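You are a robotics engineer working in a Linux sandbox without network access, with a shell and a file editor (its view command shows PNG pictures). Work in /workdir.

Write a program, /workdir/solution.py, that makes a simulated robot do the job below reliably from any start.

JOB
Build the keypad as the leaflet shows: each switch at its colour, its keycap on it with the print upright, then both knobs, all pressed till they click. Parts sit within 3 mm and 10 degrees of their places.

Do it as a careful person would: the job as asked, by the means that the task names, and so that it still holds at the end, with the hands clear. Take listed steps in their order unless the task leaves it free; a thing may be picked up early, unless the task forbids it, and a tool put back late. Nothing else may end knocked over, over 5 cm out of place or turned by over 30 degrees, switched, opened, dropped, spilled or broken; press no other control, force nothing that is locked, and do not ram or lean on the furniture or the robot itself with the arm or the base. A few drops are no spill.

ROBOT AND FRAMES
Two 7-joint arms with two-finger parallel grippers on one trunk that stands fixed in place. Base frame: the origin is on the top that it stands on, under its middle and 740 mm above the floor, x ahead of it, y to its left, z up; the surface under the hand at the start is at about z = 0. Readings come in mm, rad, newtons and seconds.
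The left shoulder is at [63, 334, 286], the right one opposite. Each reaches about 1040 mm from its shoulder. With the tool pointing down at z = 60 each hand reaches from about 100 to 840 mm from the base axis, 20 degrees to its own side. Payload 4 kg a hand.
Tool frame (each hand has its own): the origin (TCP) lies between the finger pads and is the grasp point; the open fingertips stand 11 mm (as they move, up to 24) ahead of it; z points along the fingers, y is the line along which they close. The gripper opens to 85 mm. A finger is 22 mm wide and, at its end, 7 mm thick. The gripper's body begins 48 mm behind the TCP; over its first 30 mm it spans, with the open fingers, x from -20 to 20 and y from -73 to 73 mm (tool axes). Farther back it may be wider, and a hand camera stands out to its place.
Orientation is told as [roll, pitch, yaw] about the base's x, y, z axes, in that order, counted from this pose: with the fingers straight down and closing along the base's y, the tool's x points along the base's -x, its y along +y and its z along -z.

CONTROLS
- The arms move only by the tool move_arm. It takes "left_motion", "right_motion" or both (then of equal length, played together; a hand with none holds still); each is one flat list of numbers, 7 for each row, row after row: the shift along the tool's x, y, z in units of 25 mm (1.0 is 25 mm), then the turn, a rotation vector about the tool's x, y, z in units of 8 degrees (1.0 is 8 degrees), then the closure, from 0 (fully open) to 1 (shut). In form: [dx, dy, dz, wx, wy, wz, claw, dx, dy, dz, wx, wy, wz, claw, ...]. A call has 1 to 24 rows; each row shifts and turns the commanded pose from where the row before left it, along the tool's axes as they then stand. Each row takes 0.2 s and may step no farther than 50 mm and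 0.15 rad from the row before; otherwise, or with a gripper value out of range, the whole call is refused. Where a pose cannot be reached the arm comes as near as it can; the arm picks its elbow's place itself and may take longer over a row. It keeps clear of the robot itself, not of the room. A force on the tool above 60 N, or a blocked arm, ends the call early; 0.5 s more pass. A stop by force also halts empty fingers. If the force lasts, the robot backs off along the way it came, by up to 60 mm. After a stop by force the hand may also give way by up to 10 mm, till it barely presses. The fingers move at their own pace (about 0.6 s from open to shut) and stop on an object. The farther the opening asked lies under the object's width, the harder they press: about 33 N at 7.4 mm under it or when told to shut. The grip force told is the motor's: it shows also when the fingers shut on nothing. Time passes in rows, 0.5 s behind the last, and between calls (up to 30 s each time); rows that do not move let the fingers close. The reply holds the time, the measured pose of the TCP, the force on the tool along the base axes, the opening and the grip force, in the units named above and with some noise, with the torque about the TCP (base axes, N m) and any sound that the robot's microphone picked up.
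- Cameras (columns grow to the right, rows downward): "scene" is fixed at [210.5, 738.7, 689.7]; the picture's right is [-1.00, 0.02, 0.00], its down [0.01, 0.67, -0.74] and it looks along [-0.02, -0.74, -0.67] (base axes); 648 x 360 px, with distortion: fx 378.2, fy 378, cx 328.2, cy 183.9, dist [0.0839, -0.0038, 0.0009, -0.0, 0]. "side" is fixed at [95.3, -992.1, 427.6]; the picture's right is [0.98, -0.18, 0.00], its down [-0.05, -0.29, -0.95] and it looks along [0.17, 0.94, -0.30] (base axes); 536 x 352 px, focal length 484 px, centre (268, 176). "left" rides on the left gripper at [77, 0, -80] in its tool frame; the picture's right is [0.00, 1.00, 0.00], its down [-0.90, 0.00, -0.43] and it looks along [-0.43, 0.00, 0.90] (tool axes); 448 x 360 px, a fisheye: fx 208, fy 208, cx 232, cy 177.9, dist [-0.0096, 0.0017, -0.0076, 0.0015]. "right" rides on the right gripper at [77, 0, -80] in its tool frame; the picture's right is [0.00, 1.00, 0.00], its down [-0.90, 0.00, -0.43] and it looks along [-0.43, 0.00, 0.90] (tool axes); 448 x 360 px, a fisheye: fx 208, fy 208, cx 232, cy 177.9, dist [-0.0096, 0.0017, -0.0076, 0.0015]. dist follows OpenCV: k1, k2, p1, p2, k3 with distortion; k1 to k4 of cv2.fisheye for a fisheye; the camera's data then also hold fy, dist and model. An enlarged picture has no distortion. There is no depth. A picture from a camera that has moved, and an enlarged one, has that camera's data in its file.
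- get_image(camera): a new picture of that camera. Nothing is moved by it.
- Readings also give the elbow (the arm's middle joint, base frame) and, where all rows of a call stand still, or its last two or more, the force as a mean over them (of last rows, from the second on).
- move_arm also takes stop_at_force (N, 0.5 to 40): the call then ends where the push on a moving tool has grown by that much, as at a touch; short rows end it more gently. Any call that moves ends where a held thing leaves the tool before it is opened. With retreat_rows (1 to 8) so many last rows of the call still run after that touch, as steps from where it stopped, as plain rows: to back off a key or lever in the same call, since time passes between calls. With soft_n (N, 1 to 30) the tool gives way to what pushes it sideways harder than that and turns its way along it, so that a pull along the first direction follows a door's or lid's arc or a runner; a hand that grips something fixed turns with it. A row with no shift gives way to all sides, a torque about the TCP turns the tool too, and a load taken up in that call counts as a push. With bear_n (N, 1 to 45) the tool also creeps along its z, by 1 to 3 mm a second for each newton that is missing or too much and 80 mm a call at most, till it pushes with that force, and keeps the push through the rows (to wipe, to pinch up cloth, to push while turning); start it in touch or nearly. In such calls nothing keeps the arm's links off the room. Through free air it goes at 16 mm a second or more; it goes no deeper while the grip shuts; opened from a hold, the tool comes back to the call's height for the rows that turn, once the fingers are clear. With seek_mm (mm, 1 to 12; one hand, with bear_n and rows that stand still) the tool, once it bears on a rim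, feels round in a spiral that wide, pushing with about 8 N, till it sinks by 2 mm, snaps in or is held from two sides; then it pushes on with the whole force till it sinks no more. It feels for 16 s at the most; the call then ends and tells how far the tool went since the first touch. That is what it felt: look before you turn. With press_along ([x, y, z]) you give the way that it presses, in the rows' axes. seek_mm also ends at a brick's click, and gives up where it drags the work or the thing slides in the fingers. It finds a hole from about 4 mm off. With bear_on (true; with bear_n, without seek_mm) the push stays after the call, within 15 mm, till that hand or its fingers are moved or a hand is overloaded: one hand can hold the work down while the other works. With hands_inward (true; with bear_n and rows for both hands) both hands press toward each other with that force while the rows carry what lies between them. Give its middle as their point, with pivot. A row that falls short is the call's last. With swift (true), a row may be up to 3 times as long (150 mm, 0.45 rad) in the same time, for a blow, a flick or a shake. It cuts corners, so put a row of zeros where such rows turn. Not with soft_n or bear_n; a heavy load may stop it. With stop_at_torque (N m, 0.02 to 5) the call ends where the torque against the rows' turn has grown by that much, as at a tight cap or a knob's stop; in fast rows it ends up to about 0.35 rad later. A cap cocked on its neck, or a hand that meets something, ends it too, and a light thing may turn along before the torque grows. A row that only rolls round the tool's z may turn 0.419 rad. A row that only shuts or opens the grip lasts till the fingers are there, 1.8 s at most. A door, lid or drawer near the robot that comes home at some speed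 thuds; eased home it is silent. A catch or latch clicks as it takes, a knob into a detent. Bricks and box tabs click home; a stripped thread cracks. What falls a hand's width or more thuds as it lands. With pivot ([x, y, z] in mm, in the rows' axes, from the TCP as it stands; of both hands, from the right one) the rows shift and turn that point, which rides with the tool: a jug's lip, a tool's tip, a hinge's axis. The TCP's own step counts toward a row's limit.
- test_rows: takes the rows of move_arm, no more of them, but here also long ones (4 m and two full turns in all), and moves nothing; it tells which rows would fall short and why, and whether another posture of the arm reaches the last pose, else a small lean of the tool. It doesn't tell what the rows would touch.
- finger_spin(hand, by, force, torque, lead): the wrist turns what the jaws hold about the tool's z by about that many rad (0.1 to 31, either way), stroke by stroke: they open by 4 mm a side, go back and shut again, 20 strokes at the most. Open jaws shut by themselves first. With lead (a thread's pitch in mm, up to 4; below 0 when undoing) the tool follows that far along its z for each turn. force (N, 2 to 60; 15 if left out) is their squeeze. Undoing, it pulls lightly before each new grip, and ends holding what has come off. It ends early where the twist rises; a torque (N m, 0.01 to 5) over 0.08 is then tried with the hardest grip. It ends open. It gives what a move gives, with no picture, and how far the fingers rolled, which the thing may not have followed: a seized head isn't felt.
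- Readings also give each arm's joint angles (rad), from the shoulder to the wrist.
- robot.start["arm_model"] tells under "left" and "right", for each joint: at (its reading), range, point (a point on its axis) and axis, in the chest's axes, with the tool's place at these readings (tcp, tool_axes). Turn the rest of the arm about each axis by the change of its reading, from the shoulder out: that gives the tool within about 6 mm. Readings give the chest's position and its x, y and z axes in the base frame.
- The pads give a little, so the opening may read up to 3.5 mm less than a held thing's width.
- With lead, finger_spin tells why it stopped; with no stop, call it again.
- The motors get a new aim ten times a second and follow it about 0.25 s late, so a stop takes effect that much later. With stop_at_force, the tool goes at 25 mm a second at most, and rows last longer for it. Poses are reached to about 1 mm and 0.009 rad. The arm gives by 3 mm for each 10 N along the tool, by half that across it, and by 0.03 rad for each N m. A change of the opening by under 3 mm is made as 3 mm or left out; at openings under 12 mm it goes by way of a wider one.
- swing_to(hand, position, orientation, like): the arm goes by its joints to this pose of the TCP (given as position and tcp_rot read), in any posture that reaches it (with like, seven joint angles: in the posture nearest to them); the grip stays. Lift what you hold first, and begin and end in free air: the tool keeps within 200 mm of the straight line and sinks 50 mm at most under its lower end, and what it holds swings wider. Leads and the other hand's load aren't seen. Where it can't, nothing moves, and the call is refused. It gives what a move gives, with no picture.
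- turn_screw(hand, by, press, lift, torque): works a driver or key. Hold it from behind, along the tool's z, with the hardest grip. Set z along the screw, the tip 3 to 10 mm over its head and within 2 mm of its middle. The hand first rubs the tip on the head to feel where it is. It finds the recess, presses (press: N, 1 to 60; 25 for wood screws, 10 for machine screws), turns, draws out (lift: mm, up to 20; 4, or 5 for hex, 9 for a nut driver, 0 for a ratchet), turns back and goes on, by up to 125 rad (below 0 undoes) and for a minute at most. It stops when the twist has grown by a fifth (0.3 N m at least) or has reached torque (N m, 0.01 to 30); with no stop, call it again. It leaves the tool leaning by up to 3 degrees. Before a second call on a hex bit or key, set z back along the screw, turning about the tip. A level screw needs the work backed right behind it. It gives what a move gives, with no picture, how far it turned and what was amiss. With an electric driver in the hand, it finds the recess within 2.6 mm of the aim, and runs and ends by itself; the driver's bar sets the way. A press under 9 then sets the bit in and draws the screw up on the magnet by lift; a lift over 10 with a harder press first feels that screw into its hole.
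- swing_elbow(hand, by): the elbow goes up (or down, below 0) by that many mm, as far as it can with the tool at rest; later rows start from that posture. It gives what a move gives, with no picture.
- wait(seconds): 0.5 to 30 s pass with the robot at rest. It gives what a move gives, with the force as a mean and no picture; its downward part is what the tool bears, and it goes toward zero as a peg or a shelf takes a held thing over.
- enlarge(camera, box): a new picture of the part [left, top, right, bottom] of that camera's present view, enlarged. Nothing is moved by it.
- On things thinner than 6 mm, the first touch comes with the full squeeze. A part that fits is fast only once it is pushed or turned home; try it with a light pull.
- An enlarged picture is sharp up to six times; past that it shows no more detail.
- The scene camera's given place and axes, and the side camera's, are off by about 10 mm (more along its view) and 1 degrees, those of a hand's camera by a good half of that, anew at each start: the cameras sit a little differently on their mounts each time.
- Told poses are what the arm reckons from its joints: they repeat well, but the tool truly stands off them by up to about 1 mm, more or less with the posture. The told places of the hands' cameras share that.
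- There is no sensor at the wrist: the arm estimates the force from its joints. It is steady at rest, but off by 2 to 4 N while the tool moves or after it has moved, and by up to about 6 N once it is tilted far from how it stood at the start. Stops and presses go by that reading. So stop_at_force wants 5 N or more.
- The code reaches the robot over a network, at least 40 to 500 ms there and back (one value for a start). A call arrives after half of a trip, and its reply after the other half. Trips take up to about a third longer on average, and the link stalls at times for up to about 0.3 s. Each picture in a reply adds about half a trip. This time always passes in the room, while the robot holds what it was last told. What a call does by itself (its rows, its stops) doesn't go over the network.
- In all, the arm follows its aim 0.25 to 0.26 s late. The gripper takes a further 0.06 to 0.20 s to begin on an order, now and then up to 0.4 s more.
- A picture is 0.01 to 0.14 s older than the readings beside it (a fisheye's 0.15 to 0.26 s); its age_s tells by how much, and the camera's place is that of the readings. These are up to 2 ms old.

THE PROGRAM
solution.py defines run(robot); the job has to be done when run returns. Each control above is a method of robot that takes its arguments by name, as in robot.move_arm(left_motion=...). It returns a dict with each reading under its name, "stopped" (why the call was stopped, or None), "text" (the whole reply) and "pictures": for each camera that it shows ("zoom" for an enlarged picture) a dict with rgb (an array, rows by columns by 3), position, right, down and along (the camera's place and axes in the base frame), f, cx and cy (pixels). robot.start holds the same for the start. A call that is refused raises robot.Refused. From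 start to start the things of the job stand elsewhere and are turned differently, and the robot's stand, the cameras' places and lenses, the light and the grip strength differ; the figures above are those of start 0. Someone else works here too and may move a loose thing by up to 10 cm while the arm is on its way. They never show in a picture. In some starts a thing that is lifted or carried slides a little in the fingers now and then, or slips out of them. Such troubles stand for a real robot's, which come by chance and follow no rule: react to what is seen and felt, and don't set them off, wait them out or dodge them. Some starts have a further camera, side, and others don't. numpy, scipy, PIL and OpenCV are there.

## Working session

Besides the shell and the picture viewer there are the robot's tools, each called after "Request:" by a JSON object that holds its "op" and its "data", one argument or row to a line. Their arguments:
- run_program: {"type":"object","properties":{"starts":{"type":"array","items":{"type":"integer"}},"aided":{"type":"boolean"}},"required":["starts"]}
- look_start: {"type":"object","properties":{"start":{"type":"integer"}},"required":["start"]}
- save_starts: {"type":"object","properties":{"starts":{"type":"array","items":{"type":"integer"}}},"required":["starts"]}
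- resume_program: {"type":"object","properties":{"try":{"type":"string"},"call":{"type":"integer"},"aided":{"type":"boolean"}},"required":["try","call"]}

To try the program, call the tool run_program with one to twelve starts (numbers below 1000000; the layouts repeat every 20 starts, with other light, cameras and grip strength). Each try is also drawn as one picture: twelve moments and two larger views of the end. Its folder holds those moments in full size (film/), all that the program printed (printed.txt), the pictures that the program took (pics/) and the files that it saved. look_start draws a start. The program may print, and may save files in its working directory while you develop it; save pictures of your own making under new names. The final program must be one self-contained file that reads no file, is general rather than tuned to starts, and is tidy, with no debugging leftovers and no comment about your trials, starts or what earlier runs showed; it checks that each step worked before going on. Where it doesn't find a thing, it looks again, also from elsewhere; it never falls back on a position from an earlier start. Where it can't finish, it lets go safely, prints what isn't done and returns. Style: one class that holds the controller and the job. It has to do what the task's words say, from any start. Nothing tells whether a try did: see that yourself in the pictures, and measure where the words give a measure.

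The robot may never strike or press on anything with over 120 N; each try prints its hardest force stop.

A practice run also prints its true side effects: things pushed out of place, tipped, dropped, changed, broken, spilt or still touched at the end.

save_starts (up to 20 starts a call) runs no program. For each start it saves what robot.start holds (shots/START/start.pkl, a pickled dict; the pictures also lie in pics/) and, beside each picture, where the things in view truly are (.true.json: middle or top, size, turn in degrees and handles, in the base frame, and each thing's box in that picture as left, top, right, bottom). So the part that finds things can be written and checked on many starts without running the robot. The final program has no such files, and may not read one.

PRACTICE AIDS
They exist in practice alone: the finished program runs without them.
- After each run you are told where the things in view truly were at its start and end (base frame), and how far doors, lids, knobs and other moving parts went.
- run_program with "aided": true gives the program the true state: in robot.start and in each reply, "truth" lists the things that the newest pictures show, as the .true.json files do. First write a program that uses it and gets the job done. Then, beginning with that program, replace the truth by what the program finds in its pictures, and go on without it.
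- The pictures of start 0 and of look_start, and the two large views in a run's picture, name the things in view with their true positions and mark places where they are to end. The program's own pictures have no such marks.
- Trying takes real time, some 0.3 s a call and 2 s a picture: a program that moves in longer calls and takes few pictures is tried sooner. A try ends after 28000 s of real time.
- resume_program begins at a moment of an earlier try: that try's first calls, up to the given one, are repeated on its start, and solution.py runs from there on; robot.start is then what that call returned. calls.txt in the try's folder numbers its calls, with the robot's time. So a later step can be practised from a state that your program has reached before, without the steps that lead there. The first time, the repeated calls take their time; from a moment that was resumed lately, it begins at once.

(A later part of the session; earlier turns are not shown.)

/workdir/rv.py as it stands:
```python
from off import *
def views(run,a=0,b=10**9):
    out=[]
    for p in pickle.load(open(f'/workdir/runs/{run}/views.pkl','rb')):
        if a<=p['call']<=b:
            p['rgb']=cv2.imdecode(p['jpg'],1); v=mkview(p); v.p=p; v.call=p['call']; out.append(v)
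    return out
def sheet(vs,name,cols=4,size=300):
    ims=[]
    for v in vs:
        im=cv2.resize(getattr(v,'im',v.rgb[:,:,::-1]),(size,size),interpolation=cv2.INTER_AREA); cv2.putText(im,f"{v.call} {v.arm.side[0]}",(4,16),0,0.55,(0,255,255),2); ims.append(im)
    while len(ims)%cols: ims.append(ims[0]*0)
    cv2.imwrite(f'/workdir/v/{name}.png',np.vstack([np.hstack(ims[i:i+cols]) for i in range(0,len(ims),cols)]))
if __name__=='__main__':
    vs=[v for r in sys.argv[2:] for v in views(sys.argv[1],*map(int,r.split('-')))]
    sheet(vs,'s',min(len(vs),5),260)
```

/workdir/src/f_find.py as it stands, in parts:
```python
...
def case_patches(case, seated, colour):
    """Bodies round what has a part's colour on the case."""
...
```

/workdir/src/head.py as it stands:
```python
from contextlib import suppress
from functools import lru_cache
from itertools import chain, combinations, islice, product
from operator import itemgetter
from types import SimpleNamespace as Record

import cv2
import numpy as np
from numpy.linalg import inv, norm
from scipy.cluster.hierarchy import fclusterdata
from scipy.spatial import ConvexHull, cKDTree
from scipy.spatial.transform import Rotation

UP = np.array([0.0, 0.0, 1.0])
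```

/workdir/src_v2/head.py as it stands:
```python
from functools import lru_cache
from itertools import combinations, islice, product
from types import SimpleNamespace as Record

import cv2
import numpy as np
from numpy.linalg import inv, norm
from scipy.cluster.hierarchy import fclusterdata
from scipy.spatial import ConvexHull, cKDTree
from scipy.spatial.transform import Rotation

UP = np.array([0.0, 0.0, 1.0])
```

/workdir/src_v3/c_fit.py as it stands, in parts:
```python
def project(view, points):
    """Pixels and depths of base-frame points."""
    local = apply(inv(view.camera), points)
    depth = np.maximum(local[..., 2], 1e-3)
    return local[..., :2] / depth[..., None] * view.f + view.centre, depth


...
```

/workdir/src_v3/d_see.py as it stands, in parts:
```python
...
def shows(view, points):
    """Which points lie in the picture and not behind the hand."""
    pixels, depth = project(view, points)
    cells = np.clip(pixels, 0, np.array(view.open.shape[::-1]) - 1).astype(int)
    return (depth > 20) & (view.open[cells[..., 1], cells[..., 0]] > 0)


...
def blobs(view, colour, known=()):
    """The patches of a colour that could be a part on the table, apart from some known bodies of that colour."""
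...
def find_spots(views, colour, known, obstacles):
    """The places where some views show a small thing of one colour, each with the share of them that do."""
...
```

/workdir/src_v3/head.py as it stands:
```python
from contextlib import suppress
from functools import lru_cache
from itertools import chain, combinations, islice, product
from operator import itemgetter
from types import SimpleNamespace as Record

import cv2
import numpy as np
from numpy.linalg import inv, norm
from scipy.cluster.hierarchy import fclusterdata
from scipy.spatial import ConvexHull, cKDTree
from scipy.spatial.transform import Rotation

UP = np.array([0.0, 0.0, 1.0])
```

```bash
cd /workdir && cat > a4.py <<'P'
from rv import *
for a,b in((488,570),(571,657)):
    V=views('017_start23',a,b); p=V[0].p; case,seated=p['case'],p['seated']
    print([(s.place.round(),round(s.belief,2)) for s in find_spots(V,'pink',case_patches(case,seated,'pink'),[])])
    t=np.array([292,205,18.]); W=[v for v in V if shows(v,t[None])[0]]
    print([(v.call,[(round(b.area),b.whole) for b in blobs(v,'pink') if norm(b.place-t)<20]) for v in W])
    if a<500:
        for v in W:
            u=project(v,t)[0]; v.im=cv2.getRectSubPix(v.rgb[:,:,::-1].copy(),(80,80),tuple(map(float,u)))
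        sheet(W[:12],'s',6,200)
P
python a4.py
```

```text
[(array([ 314., -105.,   12.]), np.float64(1.0)), (array([567., 214.,  12.]), np.float64(0.43)), (array([ 560., -118.,   12.]), np.float64(0.5)), (array([786., 123.,  12.]), np.float64(0.25)), (array([561., -87.,  12.]), np.float64(0.5)), (array([782., -89.,  12.]), np.float64(0.17)), (array([570., -15.,  12.]), np.float64(0.33)), (array([ 782., -167.,   12.]), np.float64(0.22)), (array([687.,  58.,  12.]), np.float64(0.33)), (array([787., 211.,  12.]), np.float64(0.22)), (array([570.,  41.,  12.]), np.float64(0.29)), (array([786., 291.,  12.]), np.float64(0.2)), (array([617., 273.,  12.]), np.float64(0.17)), (array([782.,  -2.,  12.]), np.float64(0.08)), (array([570.,   3.,  12.]), np.float64(0.17)), (array([685., -19.,  12.]), np.float64(0.17)), (array([616., 244.,  12.]), np.float64(0.17)), (array([685., -73.,  12.]), np.float64(0.17)), (array([616., 217.,  12.]), np.float64(0.17)), (array([ 685., -120.,   12.]), np.float64(0.17)), (array([294., 204.,  12.]), np.float64(0.2)), (array([616., 319.,  12.]), np.float64(0.2)), (array([570.,  23.,  12.]), np.float64(0.17)), (array([617., 349.,  12.]), np.float64(0.2)), (array([687., 111.,  12.]), np.float64(0.17)), (array([688., 160.,  12.]), np.float64(0.17))]
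[(492, []), (498, []), (500, []), (532, [(29, True)]), (541, [])]
[(array([ 314., -106.,   12.]), np.float64(1.0)), (array([292., 202.,  12.]), np.float64(0.71)), (array([ 567., -107.,   12.]), np.float64(0.57)), (array([627., 261.,  12.]), np.float64(0.38)), (array([574.,  31.,  12.]), np.float64(0.38)), (array([582.,  13.,  12.]), np.float64(0.22)), (array([823., -57.,  12.]), np.float64(0.4)), (array([574.,  -3.,  12.]), np.float64(0.22)), (array([575., 254.,  12.]), np.float64(0.29)), (array([580., 239.,  12.]), np.float64(0.14)), (array([649., 295.,  12.]), np.float64(0.11)), (array([707., -52.,  12.]), np.float64(0.2)), (array([571., 221.,  12.]), np.float64(0.14)), (array([577., 203.,  12.]), np.float64(0.14)), (array([641., 216.,  12.]), np.float64(0.14)), (array([701., 183.,  12.]), np.float64(0.17)), (array([ 568., -128.,   12.]), np.float64(0.14)), (array([581., -24.,  12.]), np.float64(0.12)), (array([ 735., -142.,   12.]), np.float64(0.17)), (array([ 875., -211.,   12.]), np.float64(0.33)), (array([649., 322.,  12.]), np.float64(0.11)), (array([827., 186.,  12.]), np.float64(0.2)), (array([627., 344.,  12.]), np.float64(0.12)), (array([563., -91.,  12.]), np.float64(0.14)), (array([569., -77.,  12.]), np.float64(0.14)), (array([581.,  51.,  12.]), np.float64(0.12)), (array([643., 396.,  12.]), np.float64(0.12)), (array([738., 185.,  12.]), np.float64(0.17))]
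[(578, []), (580, []), (584, []), (593, []), (611, []), (618, [(47, True)]), (627, [(74, True)]), (637, [(22, True)]), (645, [(34, True)]), (653, [(50, True)])]
```

View /workdir/v/s.png

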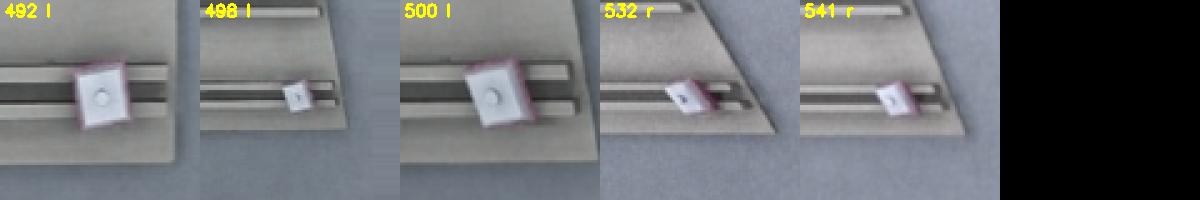

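```bash
cd /workdir && ls && wc -l src/*.py && cat mk.sh && cat final.py && cat dev.py
```

```text
__pycache__
a1.py
a2.py
a3.py
a4.py
base.py
dev.py
dv.py
ed.py
exp1.py
exp2.py
exp3.py
exp4.py
exp_common.py
final.py
fx.py
g3.py
g4.py
g_.py
geo1.py
geo2.py
lay.py
ll.py
mk.sh
mont.py
off.py
pics
pl.py
pl2.py
pl3.py
pl4.py
runs
rv.py
shots
sm.py
solution.py
src
src_v1
src_v2
src_v3
start0
sw.py
t1.py
t2.py
t3.py
t5.py
tr.py
tr2.py
tr3.py
tr4.py
tr5.py
tr6.py
truth.py
v
vis.py
  101 src/a_geom.py
  104 src/b_model.py
  141 src/c_fit.py
  130 src/d_see.py
  179 src/e_plan.py
  126 src/f_find.py
  101 src/f_parts.py
   97 src/f_plan.py
  320 src/g_arm.py
  368 src/h_job.py
   14 src/head.py
 1681 total
#!/bin/bash
cd /workdir; for f in src/*.py "$@"; do :; done
python - "$@" <<'P'
import sys,glob
fs=['src/head.py']+sorted(f for f in glob.glob('src/*.py') if 'head' not in f)+sys.argv[1:]
out=''
for f in fs:
    t=open(f).read().strip('\n')
    out+=('' if not out else '\n\n' if t.startswith('    ') else '\n\n\n')+t
open('solution.py','w').write(out+'\n')
P
def run(robot):
    builder = KeypadBuilder(robot)
    builder.build()
    for step in STEPS:
        if not among(step, builder.done):
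            print(f"Not done: the {step.colour} {step.kind.name} is not clicked home.")
import pickle,time,functools,traceback,os
def p6(T): return np.r_[T[:3,3],np.degrees(Rotation.from_matrix(T[:3,:3]).as_rotvec())].round(1)
def run(robot):
    np.set_printoptions(suppress=True,linewidth=200,precision=1)
    log=open('log.txt','w',buffering=1); S=Record(calls=0,depth=0,pics=0,last=robot.start,t0=time.time())
    def say(*a): print('%4d'%S.calls,' '*S.depth,*a,file=log)
    q0={h:robot.start[h+'_joint angles'] for h in SHOULDERS}; J=[]
    class R:
        Refused=robot.Refused; start=robot.start
        def __getattr__(s,n):
            def f(**a):
                S.calls+=1
                try: r=getattr(robot,n)(**a)
                except robot.Refused as e: say('REFUSED',n,e); raise
                if n=='test_rows':
                    if 'short' in r['text']: say('~',r['text'][:150])
                    return r
                S.last=r
                if n in('swing_to','swing_elbow'): h=a['hand']; say('SW',n,h,np.round(q0[h],2),'->',np.round(r[h+'_joint angles'],2),r[h+'_elbow'],r['stopped'])
                for h in q0: q0[h]=r.get(h+'_joint angles',q0[h])
                if n=='move_arm': h='left' if 'left_motion' in a else 'right'; J.append((S.calls,h=='left',*r[h+'_position'],*r[h+'_elbow'],*q0[h]))
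                if n=='move_arm':
                    h='left' if 'left_motion' in a else 'right'
                    ex=[l[:130] for l in r['text'].split('\n') if not l.startswith(('left_','right_','chest','time','truth','left j','right j','head pan','stops so far'))]
                    hp=[l for l in ex if l.startswith('hardest press')]; ex=[l for l in ex if l not in hp]
                    if hp and hp[0]!=getattr(S,'hp',None): S.hp=hp[0]; say('HARD',h,hp[0],r[h+'_position'],r[h+'_elbow'])
                    if ex or 'stop_at_force' in a: say('>',h,r[h+'_position'],'F',r[h+'_force'],'w',r[h+'_grip_width'],a.get('stop_at_force',''),[e[:22] if 'as much as' in e or 'changed by' in e else e for e in ex])
                return r
            return f
    def short(x):
        if isinstance(x,np.ndarray): return str(p6(x)) if x.shape==(4,4) else str(x.round(1)) if x.size<7 else '[..]'
        if isinstance(x,Record):
            d=vars(x)
            if 'side' in d: return x.side
            if 'at' in d: return f'{x.colour}-{x.kind.name}'
            if 'belief' in d: return f"{x.colour}@{x.place.round()}"+(f" {x.kind.name} T{angle(x.frame[:3,2],UP):.0f}" if x.frame is not None else '')
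            if 'hold' in d: return f"PLAN {x.arm.side} {x.part.colour} lean{angle(x.hold.tool[:3,2],-UP):.0f} yaw{heading(x.hold.tool[:3,0]):.0f} open{x.hold.opening} cost{x.hold.cost:.1f} held{p6(x.held)} spin{x.spin} goal{x.goal[:3,3].round()} gl{angle(x.goal[:3,2],-UP):.0f} T{angle((x.goal@x.held)[:3,2],UP):.0f}"
            if 'name' in d: return x.name
            return 'rec'
        if isinstance(x,(tuple,list)): return '('+' '.join(map(short,x[:4]))+')'
        return '%.2f'%x if isinstance(x,float) else str(x)
    k=KeypadBuilder(R())
    def wrap_(n,pre):
        f=getattr(k,n)
        def g(*a,**kw):
            if pre: say(n,*map(short,a)); S.depth+=1
            r=f(*a,**kw)
            if pre: S.depth-=1
            if not pre or r is not None: say('=',n,*([] if pre else map(short,a)),'->',short(r))
            return r
        setattr(k,n,g)
    for n in ('fit','survey','take','insert','put_down','search_case','press_with_tips'): wrap_(n,True)
    for n in ('inspect','choose','seen_in_hand','is_in','feel'): wrap_(n,False)
    G=globals()
    def wrapf(n,fmt):
        f=G[n]
        def g(*a,**kw):
            r=f(*a,**kw); say('.',n,fmt(r,a)); return r
        G[n]=g
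    wrapf('find_mount',lambda r,a:(p6(inv(MOUNT)@r[0]),round(r[1],2)))
    wrapf('identify',lambda r,a:short(r)); wrapf('print_upright',lambda r,a:round(r[1],2))
    wrapf('fit_case',lambda r,a:short(r))
    pic=k.picture; keep=[]
    def picture(arm,c,h):
        v=pic(arm,c,h); S.pics+=1
        keep.append(dict(call=S.calls,jpg=cv2.imencode('.jpg',v.rgb,[1,97])[1],f=v.f,cx=v.centre[0],cy=v.centre[1],tool=k.tool(arm),opening=k.width(arm),side=arm.side,mount=arm.mount,white=arm.white,truth=S.last.get('truth'),case=k.case,seated=k.seated,held=arm.load and arm.load.held))
        return v
    k.picture=picture
    try:
        k.build(); un=[s for s in STEPS if not among(s,k.done)]; print('undone',[short(s) for s in un],'calls',S.calls,'real',round(time.time()-S.t0))
    except Exception:
        print(traceback.format_exc()[-260:]); say(traceback.format_exc())
    np.save('joints.npy',np.array(J)); print('cpu',round(time.process_time()))
    pickle.dump(keep,open('views.pkl','wb'))
```

```bash
cd /workdir && cat src/head.py src/a_geom.py src/b_model.py
```

```text
from contextlib import suppress
from functools import lru_cache
from itertools import chain, combinations, islice, product
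from operator import itemgetter
from types import SimpleNamespace as Record

import cv2
import numpy as np
from numpy.linalg import inv, norm
from scipy.cluster.hierarchy import fclusterdata
from scipy.spatial import ConvexHull, cKDTree
from scipy.spatial.transform import Rotation

UP = np.array([0.0, 0.0, 1.0])
def turn(vector):
    return Rotation.from_rotvec(vector).as_matrix()


def about(axis, degrees):
    return turn(np.eye(3)["xyz".index(axis)] * np.radians(degrees))


def pose(rotation=np.eye(3), position=(0, 0, 0)):
    frame = np.eye(4)
    frame[:3, :3], frame[:3, 3] = rotation, position
    return frame


def shift(x=0.0, y=0.0, z=0.0):
    return pose(position=(x, y, z))


def apply(frame, points):
    return np.asarray(points, float) @ frame[:3, :3].T + frame[:3, 3]


def unit(vectors):
    vectors = np.asarray(vectors, float)
    return vectors / (norm(vectors, axis=-1, keepdims=True) + 1e-12)


def angle(a, b):
    """Degrees between two directions."""
    return np.degrees(np.arccos(np.clip((unit(a) * unit(b)).sum(-1), -1, 1)))


def twist(a, b):
    """Degrees between the orientations of two frames."""
    return np.degrees(np.arccos(np.clip((np.trace(a[:3, :3].T @ b[:3, :3]) - 1) / 2, -1, 1)))


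def gap(a, b):
    return norm(a[:3, 3] - b[:3, 3])


def alike(a, b, distance, degrees):
    return gap(a, b) < distance and twist(a, b) < degrees


def square(half_x, half_y, z, at=(0, 0)):
    return [(at[0] + sx * half_x, at[1] + sy * half_y, z) for sx, sy in ((1, 1), (-1, 1), (-1, -1), (1, -1))]


def circle(radius, z, at=(0, 0), sides=32):
    angles = np.arange(sides) * 2 * np.pi / sides
    return [(at[0] + radius * np.cos(a), at[1] + radius * np.sin(a), z) for a in angles]


def rounded(half_x, half_y, radius, z, steps=4):
    corners = []
    for quarter, (x, y, _) in enumerate(square(half_x - radius, half_y - radius, z)):
        for a in (quarter + np.linspace(0, 1, steps)) * np.pi / 2:
            corners.append((x + radius * np.cos(a), y + radius * np.sin(a), z))
    return corners


def solid(*rings):
    """The convex body round some points: its corners, face planes and edges."""
    points = np.vstack(rings).astype(float)
    hull = ConvexHull(points)
    edges = []
    for i, (face, neighbours) in enumerate(zip(hull.simplices, hull.neighbors)):
        for k, j in enumerate(neighbours):
            first, second = hull.equations[i, :3], hull.equations[j, :3]
            if j > i and first @ second < 0.9999:
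                edges.append((*points[np.delete(face, k)], first, second))
    return Record(corners=points[hull.vertices], planes=np.unique(hull.equations.round(6), axis=0), edges=edges)


def shape(solids, outlines=(), spacing=1.0):
    """A model to fit: points along its edges, each with its direction and the normals on either side."""
    edges = [edge for body in solids for edge in body.edges]
    for outline in outlines:
        outline = np.array(outline, float)
        edges += [(a, b, UP, UP) for a, b in zip(outline, np.roll(outline, -1, 0))]
    marks = []
    for a, b, first, second in edges:
        count = max(1, round(norm(b - a) / spacing))
        marks += [(a + (b - a) * (k + 0.5) / count, unit(b - a), first, second) for k in range(count)]
    corners = np.vstack([body.corners for body in solids]) if solids else np.zeros((0, 3))
    return Record(solids=solids, marks=np.array(marks), corners=corners)


def planes_at(frame, solids):
    return [body.planes @ inv(frame) for body in solids]


def hidden(points, eye, planes, slack=0.12):
    """Which sight lines from the eye to the points pass through a convex body."""
    start = points @ planes[:, :3].T + planes[:, 3] + slack
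    rate = planes[:, :3] @ eye + planes[:, 3] + slack - start
    crossing = -start / np.where(abs(rate) < 1e-9, 1e-9, rate)
    enter = np.where(rate <= -1e-9, crossing, 0).max(-1)
    leave = np.where(rate > -1e-9, crossing, 1).min(-1)
    return np.maximum(enter, 0) < np.minimum(leave, 1)
def tip_reach(opening):
    """How far the fingertips stand ahead of the TCP."""
    return np.interp(opening, [16, 28, 40, 60, 85], [24.3, 23.7, 22.5, 19.0, 10.9])


def pad_solids(opening):
    tip = tip_reach(opening)
    profile = [(x, tip - 11 + y) for x, y, _ in rounded(11, 11, 4.7, 0, 5)[:10]] + [(-11, tip - 37.5), (11, tip - 37.5)]
    return [solid([(x, side * (opening / 2 + y), z) for x, z in profile for y in layer])
            for side in (-1, 1) for layer in ((0, 1.4), (1.4, 6.6))]


def link_solids(opening):
    """The links behind the pads."""
    half, tip = opening / 2, tip_reach(opening)
    profile = [(11, half + 6.6, tip - 13), (11, half + 15, tip - 20), (13.5, half + 30, tip - 45),
               (19.5, half + 1, tip - 39), (19.5, half + 13, tip - 39), (20, 5, -62), (14, 60 + half * 0.3, -62)]
    return [solid([(front * x, side * y, z) for x, y, z in profile for front in (-1, 1)]) for side in (-1, 1)]


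def frustum(*levels):
    return solid(*[square(half, half, z) for half, z in levels])


def barrel(*levels, at=(0, 0)):
    return solid(*[circle(radius, z, at) for radius, z in levels])


MOUNT = pose(about("y", -25.5) @ about("z", 90), (77, 0, -80.3))
DOWN = np.diag([-1.0, 1.0, -1.0])
WIDE, GAPE, TIP = 85.0, 30.0, 24.3
WRIST, UPPER_ARM, FOREARM = 309.0, 421.0, 314.0
REGRIP = 12.0
SHOULDERS = {"left": np.array([60.0, 330.0, 286.0]), "right": np.array([60.0, -330.0, 286.0])}
HAND_BODY = [solid(square(20, 73, -52), square(20, 73, -100)),
             solid(circle(40, -80, sides=8), circle(50, -160, sides=8), circle(60, -WRIST - 40, sides=8)),
             solid(square(45, 28, -68, (65, 0)), square(45, 28, -200, (65, 0)))]
STATIONS = ((210, -15), (80, -15), (80, 30), (190, 30), (290, 30))
OTHER_STATIONS = ((290, -25), (140, -30), (40, 5), (140, 20), (290, 10))

# For each colour: its hue, how far the hue may stray, and the least saturation.
HUES = {"red": (2, 10, 0.36), "orange": (23, 11, 0.48), "yellow": (48, 13, 0.48), "green": (130, 24, 0.28),
        "teal": (179, 20, 0.3), "blue": (223, 20, 0.34), "purple": (270, 24, 0.28), "pink": (-23, 14, 0.24)}
COLOURS = tuple(HUES)
PLATE = 22.0
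HOLES = dict(zip(COLOURS, [(x, y) for y in (25, -23) for x in (-54, -32, -10, 12)]))
BARS = {colour: (x, y - 13.75) for colour, (x, y) in HOLES.items()}
SHAFTS = ((50, 24), (50, -24))

SWITCH = shape([frustum((7.8, 8.3), (7.8, 9.35)),
                frustum((7.45, 8.8), (6.48, 14.0), (6.15, 14.5), (5.6, 14.72)),
                solid(square(2, 0.55, 14), square(2, 0.55, 18.45)),
                solid(square(0.55, 2, 14), square(0.55, 2, 18.45)),
                frustum((5.9, 3.35), (6.93, 4.9), (6.93, 8.8)),
                barrel((1.95, 0), (1.95, 4))], spacing=0.8)
CAP = shape([frustum((9, 0), (7.4, 9.3))], spacing=0.8)
KNOB = shape([barrel((9.8, 0), (9.8, 15.8), (9.1, 16.5))], [circle(7.5, 16.51)], spacing=0.8)
CASE = [solid(rounded(75, 48, 6, 0, 3), rounded(75, 48, 6, PLATE, 3))] + [
    solid(circle(3.2, PLATE, at, 8), circle(3.2, 35.5, at, 8)) for at in SHAFTS]
STRIP = [solid(square(90.5, 45.5, -5), square(90.5, 45.5, 6))]
TRAY = [solid(square(90.5, 45.5, -5), square(90.5, 45.5, 4))] + [
    solid(square(87.5, 8.5, 0, (0, y)), square(87.5, 8.5, 12, (0, y))) for y in (-23.5, 23.5)]
LEAFLET_TOP = 275.0

# For each kind of part: its model, its hull and the solids that have its colour; the height of its base when seated,
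# how far over that it hovers, and how far over that it rests before it is pressed; the heights above its base at which
# the fingertips may hold it; the height of its widest part; its symmetry, and the turns at which it may be seated;
# and the tilts at which it lies still, each with how far off that it may be let go.
KINDS = {
    "switch": Record(name="switch", model=SWITCH, hull=solid(SWITCH.corners), tinted=SWITCH.solids[:4],
                     seat=13.7, hover=11, loose=3.2, tips=(10.5, 11.6), waist=8.8, period=90, spins=range(0, 360, 90),
                     rests={0: 4, 39: 6, 76: 15, 104: 15, 138: 8}),
    "keycap": Record(name="keycap", model=CAP, hull=CAP.solids[0], tinted=CAP.solids,
                     seat=28.4, hover=8, loose=3.2, tips=(2.7, 4.2, 5.7), waist=3.0, period=90, spins=[0],
                     rests={0: 30, 100: 12, 180: 25}),
    "knob": Record(name="knob", model=KNOB, hull=solid(circle(10, 0, sides=12), circle(10, 16.5, sides=12)),
                   tinted=KNOB.solids, seat=25.0, hover=13, loose=4.5, tips=(5.0, 8.0), waist=8.2, period=30,
                   spins=range(0, 360, 30), rests={0: 25, 90: 15, 180: 25})}
STEPS = [Record(kind=KINDS[name], colour=colour, at=at)
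         for name in ("switch", "keycap") for colour, at in HOLES.items()]
STEPS += [Record(kind=KINDS["knob"], colour="black", at=at) for at in SHAFTS]
ANY_PART = solid(circle(15, 0, sides=8), circle(15, 28, sides=8))


def new_part(colour, place, belief):
    return Record(colour=colour, place=place, belief=belief, kind=None, frame=None, tried=[], landed=[])


def among(thing, things):
    return any(thing is other for other in things)


def moved(body, frame):
    return solid(apply(frame, body.corners))


@lru_cache(maxsize=4)
def assembly(seated):
    """The model of the case with some parts on it, each given by the name of its kind and its place."""
    solids = [moved(body, shift(*at, KINDS[name].seat)) for name, at in seated
              for body in KINDS[name].tinted[:2 if name == "switch" and ("keycap", at) in seated else None]]
    outlines = [square(7.05, 7.05, PLATE, at) for at in HOLES.values() if ("switch", at) not in seated]
    outlines += [square(7, 2.25, PLATE, at) for at in BARS.values()] + [rounded(75, 48, 6, PLATE)]
    return shape(solids, outlines, spacing=2.5)
```

```bash
cd /workdir && cat src/c_fit.py src/d_see.py src/e_plan.py
```

```text
def project(view, points):
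    """Pixels and depths of base-frame points."""
    local = apply(inv(view.camera), points)
    depth = np.maximum(local[..., 2], 1e-3)
    return local[..., :2] / depth[..., None] * view.f + view.centre, depth


def sight(view, pixels):
    pixels = (np.asarray(pixels, float) - view.centre) / view.f
    return unit(np.concatenate([pixels, np.ones_like(pixels[..., :1])], -1) @ view.camera[:3, :3].T)


def at_height(eye, rays, z):
    return eye + rays * (z - eye[2]) / rays[..., 2:]


def sample(image, pixels):
    pixels = np.asarray(pixels, np.float32)
    return cv2.remap(image, pixels[..., 0], pixels[..., 1], cv2.INTER_LINEAR, borderMode=cv2.BORDER_REPLICATE)


def visible_marks(view, model, frame, screens=()):
    """The model's edge points that show in a view, with their pixels and the directions across their edges."""
    marks = model.marks
    eye = apply(inv(frame), view.camera[:3, 3])
    towards = unit(eye - marks[:, 0])
    first, second = (towards * marks[:, 2]).sum(1), (towards * marks[:, 3]).sum(1)
    bend = (marks[:, 2] * marks[:, 3]).sum(1)
    marks = marks[(np.maximum(first, second) > 0.03) & ((first * second < 0) | (bend < 0.6) | (bend > 0.9999))]
    for body in model.solids:
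        marks = marks[~hidden(marks[:, 0], eye, body.planes)]
    for planes in [*view.screens, *screens]:
        marks = marks[~hidden(marks[:, 0], eye, planes @ frame, slack=-0.5)]
    pixels, depth = project(view, apply(frame, marks[:, 0]))
    along = unit(project(view, apply(frame, marks[:, 0] + 0.1 * marks[:, 1]))[0] - pixels)
    inside = (depth > 20) & (pixels > 4).all(1) & (pixels < np.array(view.light.shape[1::-1]) - 5).all(1)
    return marks[inside, 0], pixels[inside], along[inside, ::-1] * [1, -1], depth[inside]


def find_edges(view, pixels, across, reach):
    """How far across each point the picture's edge lies (pixels), and how strong it is."""
    steps = np.arange(-np.ceil(reach) - 1.25, np.ceil(reach) + 1.3, 0.5)
    line = pixels[:, None] + steps[:, None] * across[:, None]
    along = across[:, None, ::-1] * [1.5, -1.5]
    profile = sum(sample(view.light, line + k * along) for k in (-1, 0, 1)) / 3
    slope = norm(profile[:, 3:] - profile[:, :-3], axis=2)
    steps = (steps[3:] + steps[:-3]) / 2
    peaks = (slope[:, 1:-1] >= slope[:, 2:]) & (slope[:, 1:-1] >= slope[:, :-2])
    best = (np.sqrt(slope[:, 1:-1]) * peaks * np.exp(-0.5 * (steps[1:-1] / reach) ** 2)).argmax(1) + 1
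    rows = np.arange(len(pixels))
    before, peak, after = (slope[rows, best + k] for k in (-1, 0, 1))
    fraction = np.clip(0.5 * (before - after) / np.minimum(before - 2 * peak + after, -1e-6), -1, 1)
    strength = peak * peaks[rows, best - 1] / (profile.mean((1, 2)) + 0.08)
    return steps[best] + 0.5 * fraction, strength


def fit_pose(views, model, frame, reaches, spread=(3, 3, 3, 15, 15, 15), screens=()):
    """Moves a model till its edges lie on the pictures' edges.

    reaches are the search widths in mm, round by round; spread is the doubt about the first guess in mm and
    degrees along the model's axes. Returns the pose and the share of the model's edges that were found.
    """
    guess, share = frame, 0.0
    doubt = np.r_[spread[:3], np.radians(spread[3:])]
    for reach in reaches:
        found = []
        for view in views:
            points, pixels, across, depth = visible_marks(view, model, frame, screens)
            if len(points) > 5:
                grain = np.median(depth) / view.f
                offset, strength = find_edges(view, pixels, across, max(reach / grain, 1.5))
                weight = np.clip(strength / 0.15, 0, 1) ** 2
                found.append((view, points, across, (pixels * across).sum(1) + offset, weight, grain))
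        if not found:
            return frame, 0.0
        for _ in range(3):
            change = inv(guess) @ frame
            normal = np.diag(doubt ** -2)
            pull = -np.r_[change[:3, 3], Rotation.from_matrix(change[:3, :3]).as_rotvec()] / doubt ** 2
            agree = []
            for view, points, across, line, weight, grain in found:
                relative = inv(view.camera) @ frame
                local = apply(relative, points)
                flat = local[:, :2] / local[:, 2:]
                miss = (((flat * view.f + view.centre) * across).sum(1) - line) * grain
                rate = np.c_[across, -(across * flat).sum(1)] * (view.f * grain / local[:, 2:]) @ relative[:3, :3]
                rate = np.c_[rate, np.cross(points, rate)]
                noise = 0.08 + 0.4 * grain
                trust = weight / (1 + (miss / max(noise, reach / 4)) ** 2) / (2 * noise) ** 2
                normal += rate.T @ (rate * trust[:, None])
                pull -= rate.T @ (trust * miss)
                agree.append(np.sqrt(weight) * np.exp(-0.5 * (miss / (1.5 * noise)) ** 2))
            step = np.linalg.solve(normal, pull)
            frame = frame @ pose(turn(step[3:]), step[:3])
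        share = float(np.concatenate(agree).mean())
    return frame, share


def grid(*axes):
    return np.stack(np.meshgrid(*axes, indexing="ij"), -1).reshape(-1, len(axes)).astype(float)


def span(reach, step):
    return np.arange(-reach, reach + step / 2, step)


def best_shifts(views, model, frame, shifts, blur, count=1, screens=()):
    """The shifts of a model that lay most of its edges on the pictures' edges, well apart and best first."""
    score = np.zeros(len(shifts))
    for view in views:
        points, _, across, depth = visible_marks(view, model, frame, screens)
        if len(points) > 5:
            some = slice(None, None, 1 + len(points) // 120)
            width = max(blur * view.f / np.median(depth), 0.8)
            soft = cv2.GaussianBlur(view.light, (0, 0), width)
            pixels = project(view, apply(frame, points[some]) + shifts[:, None])[0]
            ahead, behind = (sample(soft, pixels + way * width * across[some]) for way in (1, -1))
            score += np.minimum(norm(ahead - behind, axis=2) / (ahead + behind + 0.1).mean(2), 0.25).sum(1)
    found = []
    for _ in range(count):
        found.append(shift(*shifts[score.argmax()]) @ frame)
        score[norm(shifts - shifts[score.argmax()], axis=1) < 4 * blur] = -1
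    return found


def best_fit(fits):
    return max(fits, key=lambda fit: fit[1])


def find_mount(views):
    """The true place of a hand camera on its tool, from pictures of the open finger pads."""
    views = [Record(**{**vars(view), "camera": MOUNT, "screens": ()}) for view in views]
    pads = shape(pad_solids(WIDE + 0.1))
    shifts = grid(span(18, 1.5), span(18, 1.5), span(33, 1.5)) @ MOUNT[:3, :3].T

    def fit(guess):
        return fit_pose(views, pads, guess, (1.5, 1, 0.7, 0.5, 0.4, 0.3), (5, 5, 5, 0.8, 0.8, 0.8))

    frame, _ = best_fit(map(fit, best_shifts(views, pads, np.eye(4), shifts, 0.7, 6)))
    frame, share = best_fit(fit(shift(*(frame[:3, 3] + step))) for step in np.vstack([np.eye(3), -np.eye(3), UP * 0]))
    return inv(frame) @ MOUNT, share
def new_view(picture, tool, opening, arm):
    """A picture with its camera's place and with what of the hand stands in its way."""
    light = cv2.GaussianBlur((picture["rgb"].astype(np.float32) / 255) ** 1.6, (0, 0), 0.7)
    fingers = pad_solids(opening) + link_solids(opening) + HAND_BODY[:1]
    view = Record(rgb=picture["rgb"], light=light, f=picture["f"], centre=np.array([picture["cx"], picture["cy"]]),
                  camera=tool @ arm.mount, screens=planes_at(tool, fingers), arm=arm, tones=None)
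    view.eye = view.camera[:3, 3]
    view.open = cv2.erode(1 - paint(view, tool, fingers), np.ones((5, 5), np.uint8), borderValue=0)
    return view


def fill(mask, pixels, value=1):
    corners = np.clip(pixels * 16, -2e5, 2e5).round().astype(np.int32)
    return cv2.fillConvexPoly(mask, cv2.convexHull(corners), value, shift=4)


def paint(view, frame, solids):
    """The mask of the pixels that some solids cover."""
    mask = np.zeros(view.rgb.shape[:2], np.uint8)
    for body in solids:
        pixels, depth = project(view, apply(frame, body.corners))
        if (depth > 5).any():
            fill(mask, pixels)
    return mask


def shows(view, points):
    """Which points lie in the picture and not behind the hand."""
    pixels, depth = project(view, points)
    cells = np.clip(pixels, 0, np.array(view.open.shape[::-1]) - 1).astype(int)
    return (depth > 20) & (view.open[cells[..., 1], cells[..., 0]] > 0)


def table_colour(views):
    """The colour in which one camera sees the bare table in front of the robot."""
    points = grid(np.arange(120, 400, 7), span(200, 7), [0])
    return np.median(np.vstack([sample(view.rgb, project(view, points)[0][:, None])[shows(view, points), 0]
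                                for view in views]), axis=0)


def balanced(view):
    return cv2.GaussianBlur(view.rgb.astype(np.float32), (0, 0), 0.8) / np.float32(view.arm.white)


def tones(view):
    """For each of the parts' colours, the mask of its pixels."""
    if view.tones is None:
        hue, saturation, value = cv2.split(cv2.cvtColor(balanced(view), cv2.COLOR_RGB2HSV))
        view.tones = {colour: (abs(wrap(hue - middle)) < width) & (saturation > least) & (value > 0.2)
                      for colour, (middle, width, least) in HUES.items()}
        view.tones["black"] = (value < 0.53) & ~np.any(list(view.tones.values()), axis=0)
        view.tones = {colour: mask.astype(np.uint8) & view.open for colour, mask in view.tones.items()}
    return view.tones


def blobs(view, colour, known=()):
    """The patches of a colour that could be a part on the table, apart from some known bodies of that colour."""
    mask = cv2.medianBlur(tones(view)[colour] & (1 - paint(view, np.eye(4), known)), 3)
    least = 120 if colour == "black" else 18
    middle = at_height(view.eye, sight(view, [224, 224]), 10)
    bridge = 2 * int(np.clip(1.2 * view.f / norm(middle - view.eye), 1, 12)) + 1
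    mask = cv2.morphologyEx(mask, cv2.MORPH_CLOSE, cv2.getStructuringElement(cv2.MORPH_ELLIPSE, (bridge, bridge)))
    border = 1 - cv2.erode(view.open, np.ones((5, 5), np.uint8), borderValue=0)
    found = []
    for outline in cv2.findContours(mask, cv2.RETR_EXTERNAL, cv2.CHAIN_APPROX_NONE)[0]:
        hull = cv2.convexHull(outline)[:, 0].astype(float)
        moments = cv2.moments(np.float32(hull))
        if moments["m00"] < 6:
            continue
        ray = sight(view, [moments["m10"] / moments["m00"], moments["m01"] / moments["m00"]])
        if ray[2] > -0.3:
            continue
        place = at_height(view.eye, ray, 12)
        rays = sight(view, hull)
        rim = view.eye + rays * (norm(place - view.eye) / (rays @ ray))[:, None]
        area = norm(np.cross(rim - place, np.roll(rim, 1, 0) - place).sum(0)) / 2
        if least < area < 750 and norm(rim - place, axis=1).max() < 22:
            found.append(Record(view=view, colour=colour, hull=hull, ray=ray, place=place, area=area,
                                whole=not border[outline[:, 0, 1], outline[:, 0, 0]].any()))
    return found


def meet(eyes, rays):
    """The point nearest to some sight lines, and how far the worst of them misses it."""
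    across = np.eye(3) - rays[..., :, None] * rays[..., None, :]
    point = np.linalg.solve(across.sum(-3) + 1e-9 * np.eye(3), (across @ eyes[..., None]).sum(-3))[..., 0]
    return point, norm(np.cross(point[..., None, :] - eyes, rays), axis=-1).max(-1)


def in_sight(point, eye, obstacles):
    return not any(hidden(point[None], eye, body.planes)[0] for body in obstacles)


def find_spots(views, colour, known, obstacles):
    """The places where some views show a small thing of one colour, each with the share of them that do."""
    seen = [blob for view in views for blob in blobs(view, colour, known)
            if blob.whole and in_sight(blob.place, view.eye, obstacles)]
    spots = []
    while seen:
        places = np.array([blob.place for blob in seen])
        close = norm(places[:, None] - places, axis=2) < 12
        members = close[close.sum(1).argmax()]
        place = places[members].mean(0)
        watchers = sum(shows(view, place + grid([-12, 12], [-12, 12], [0])).all() for view in views)
        spots.append(new_part(colour, place, min(members.sum() / max(watchers, 2), 1)))
        seen = [blob for blob, member in zip(seen, members) if not member]
    return spots


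def stereo_points(views):
    """Points of textured things that two views from different places agree on."""
    finder, matcher = cv2.SIFT_create(400, contrastThreshold=0.03), cv2.BFMatcher()
    features = []
    for view in views:
        keys, codes = finder.detectAndCompute(cv2.cvtColor(view.rgb, cv2.COLOR_RGB2GRAY),
                                              cv2.erode(view.open, np.ones((15, 15), np.uint8)))
        if len(keys) > 3:
            features.append((view.eye, sight(view, [key.pt for key in keys]), codes))
    points = [np.zeros((0, 3))]
    for (eye, rays, codes), (other_eye, other_rays, other_codes) in combinations(features, 2):
        pairs = 60 < norm(eye - other_eye) < 330 and [
            (best.queryIdx, best.trainIdx) for best, second in matcher.knnMatch(codes, other_codes, 2)
            if best.distance < 0.75 * second.distance]
        if pairs:
            first, second = np.array(pairs).T
            point, miss = meet(np.array([eye, other_eye]), np.stack([rays[first], other_rays[second]], 1))
            ahead = ((point - eye) * rays[first]).sum(1) > 60
            points.append(point[(miss < 1.2) & ahead & (angle(rays[first], other_rays[second]) > 7)])
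    points = np.vstack(points)
    return points[np.unique((points / 3).round(), axis=0, return_index=True)[1]]
def obstacle(body, frame=np.eye(4)):
    corners = apply(frame, body.corners)
    return Record(planes=body.planes @ inv(frame), low=corners.min(0), high=corners.max(0))


def grown(body, margin):
    return Record(planes=body.planes - [0, 0, 0, margin], low=body.low - margin, high=body.high + margin)


def half_space(plane):
    """The obstacle that lies behind a plane."""
    return Record(planes=plane[None], low=np.full(3, -np.inf), high=np.full(3, np.inf))


def depth_in(body, points):
    """How deep points lie inside an obstacle; below zero outside it."""
    return -(points @ body.planes[:, :3].T + body.planes[:, 3]).max(-1)


@lru_cache(maxsize=None)
def hand_points(opening, closed):
    """Points all over a hand whose pads move between two openings, with the room that each of them needs."""
    groups = [(pad_solids(width), 2.5, 0.7) for width in {opening, (opening + closed) / 2, closed}]
    groups += [(link_solids(opening), 6, 2.5), (HAND_BODY, 20, 6)]
    points = [shape(solids, spacing=spacing).marks[:, 0] for solids, spacing, _ in groups]
    room = np.concatenate([np.full(len(some), group[2]) for some, group in zip(points, groups)])
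    points = np.vstack(points)
    keep = np.unique((points / 1.5).round(), axis=0, return_index=True)[1]
    return points[keep], room[keep]


def clearance(points, room, obstacles, enough=10.0):
    """The least spare room between some points and the table or any obstacle."""
    least = min(enough, (points[:, 2] - room).min())
    reach = enough + room.max()
    low, high = points.min(0) - reach, points.max(0) + reach
    for body in obstacles:
        if least >= 0 and (body.low < high).all() and (body.high > low).all():
            near = ((points > body.low - reach) & (points < body.high + reach)).all(1)
            if near.any():
                least = min(least, -(depth_in(body, points[near]) + room[near]).max())
    return least


def wrap(degrees):
    return (degrees + 180) % 360 - 180


def heading(vector):
    return np.degrees(np.arctan2(vector[1], vector[0]))


def swing(a, b):
    """The shortest turn from one direction to another, as a rotation vector."""
    return unit(np.cross(a, b)) * np.radians(angle(a, b))


def tool_at(position, yaw, lean=(0, 0, 0)):
    """A tool pose whose camera stands toward the yaw, leaning by a rotation vector."""
    return pose(turn(lean) @ about("z", yaw + 180) @ DOWN, position)


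def posture(shoulder, tool):
    """A tool pose as an arm with its elbow up sees it: the joints' places, the bearing, and the roll from that."""
    forward, along = tool[:3, 0], tool[:3, 2]
    wrist = tool[:3, 3] - along * WRIST
    stretch = norm(wrist - shoulder)
    way = (wrist - shoulder) / stretch
    rise = (UP - way * way[2]) / np.sqrt(1.000001 - way[2] ** 2)
    ahead = (UPPER_ARM ** 2 - FOREARM ** 2 + stretch ** 2) / (2 * stretch)
    elbow = shoulder + way * ahead + rise * np.sqrt(max(UPPER_ARM ** 2 - ahead ** 2, 0))
    roll = wrap(heading(forward + along * forward[2] / (1 - along[2])) - heading(way))
    return Record(wrist=wrist, elbow=elbow, stretch=stretch, bearing=heading(way), roll=roll)


def forearm_room(arm, elbow, wrist):
    """How far the middle line of a forearm is from all that it has to keep off."""
    points = elbow + np.array([[0], [0.35], [0.7]]) * (wrist - elbow)
    return min((-depth_in(body, points).max() for body in arm.bounds), default=1000)


def strain(arm, tool):
    """How awkward a pose is for an arm; infinite out of its reach, or where its links would touch something."""
    held = posture(arm.shoulder, tool)
    if not 248 < held.stretch < 728 or norm((held.wrist - arm.shoulder)[:2]) < 100:
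        return np.inf
    bend, lean = np.degrees(np.arccos(np.clip([(held.wrist - held.elbow) @ tool[:3, 2] / FOREARM, -tool[2, 2]], -1, 1)))
    room = forearm_room(arm, held.elbow, held.wrist)
    if bend > 114 or room < 35:
        return np.inf
    excess = np.array([(abs(held.roll) - 110) / 35, (310 - held.stretch) / 40, (held.stretch - 620) / 70,
                       (bend - 90) / 20, (35 - bend) / 15, (150 - room) / 50])
    return (np.maximum(excess, 0) ** 2).sum() + (lean / 35) ** 2


def best_first(options, refine):
    """What comes of refining some options, cheapest first. Both come with their cost; refining can only add to it."""
    ready = []
    for cost, option in sorted((entry for entry in options if entry[0] < np.inf), key=itemgetter(0)):
        while ready and ready[0][0] <= cost:
            yield ready.pop(0)
        ready += [(cost + extra, result) for extra, result in refine(*option) if extra < np.inf]
        ready.sort(key=itemgetter(0))
    yield from ready


def between(a, b, step, degrees):
    """Poses along the straight way from one pose to another, that one included."""
    count = max(1, int(np.ceil(max(gap(a, b) / step, twist(a, b) / degrees))))
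    spin = Rotation.from_matrix(a[:3, :3].T @ b[:3, :3]).as_rotvec()
    return [pose(a[:3, :3] @ turn(spin * t), a[:3, 3] * (1 - t) + b[:3, 3] * t)
            for t in np.arange(1, count + 1) / count]


def subdivide(start, path, step=42, degrees=8):
    return [frame for a, b in zip([start, *path], path) for frame in between(a, b, step, degrees)]


def transit(shoulder, start, goal, rolls, height, bow):
    """A way up to a height, across and down, that rolls the wrist as given and keeps it off the shoulder."""
    first, last = posture(shoulder, start), posture(shoulder, goal)
    heights = max(start[2, 3], height), max(goal[2, 3], height)
    leans = swing(-UP, start[:3, 2]), swing(-UP, goal[:3, 2])
    count = int(np.clip(np.ceil(max(abs(rolls[1] - rolls[0]) / 45, gap(start, goal) / 130)), 2, 7))
    path = []
    for t in np.linspace(0, 1, count + 1):
        def blend(a, b):
            return a * (1 - t) + b * t
        offset = (blend(first.wrist, last.wrist) - shoulder + bow * min(1, 3 * t, 3 - 3 * t))[:2]
        least = min(275, blend(*(norm((end.wrist - shoulder)[:2]) for end in (first, last))))
        offset = unit(offset) * max(norm(offset), least)
        frame = tool_at((0, 0, blend(*heights)), heading(offset) + blend(*rolls), blend(*leans))
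        frame[:2, 3] = shoulder[:2] + offset + frame[:2, 2] * WRIST
        path.append(frame)
    return path


def ways_out(tool):
    """Poses to which the tool may first draw back, if it cannot rise from where it is."""
    return ([tool] + [tool @ shift(z=-back) for back in (50, 110)]
            + [shift(*aside) @ tool for reach in (40, 80) for aside in circle(reach, 5, sides=8)])


def distinct(start, path):
    """A path without the poses that the next one repeats, or that it starts from."""
    return [a for a, b in zip(path, path[1:]) if not alike(a, b, 2, 2) and not alike(a, start, 2, 2)] + path[-1:]


def motion_rows(start, frames, opening):
    rows = []
    for a, b in zip([start, *frames], frames):
        step = inv(a) @ b
        spin = Rotation.from_matrix(step[:3, :3]).as_rotvec(degrees=True)
        rows += [*step[:3, 3] / 25, *spin / 8, 1 - opening / WIDE]
    return [float(value) for value in rows]


def station(shoulder, offset, tilt):
    """A pose high over the table, with the wrist so far to the arm's own side and the camera ahead."""
    frame = tool_at((0, 0, 0), 0, (0, -np.radians(tilt), 0))
    frame[:3, 3] = [330, np.copysign(offset, shoulder[1]), 680] + frame[:3, 2] * WRIST
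    return frame


def vantages(point, least_back):
    """Pairs of poses that show a point from two sides, each with how poorly it does."""
    leans = [(0, 0, 0)] + circle(0.35, 0, sides=8) + circle(0.7, 0, sides=8)
    for yaw, lean, back, side in product(range(0, 360, 30), leans, (least_back, least_back + 70), (-1, 1)):
        frame = tool_at(point, yaw, lean) @ shift(z=-back)
        pair = frame @ shift(-85, side * 55, -80), frame @ shift(0, 0, -60)
        slant = max(angle((tool @ MOUNT)[:3, 3] - point, UP) for tool in pair)
        yield (slant / 45) ** 4 + norm(lean) + back / 45, pair


ROBOT_BODY = [obstacle(solid(*rings)) for rings in (
    [circle(48, 0, sides=12), circle(48, 90, sides=12)],
    [square(95, 27, 88, (-17, 0)), square(95, 27, 113, (-17, 0))],
    [circle(22, 110, (-3, 0), 8), circle(22, 700, (-170, 0), 8)],
    *([circle(48, 0, at, 12), circle(48, 330, at, 12)] for at in SHOULDERS.values()))]
```

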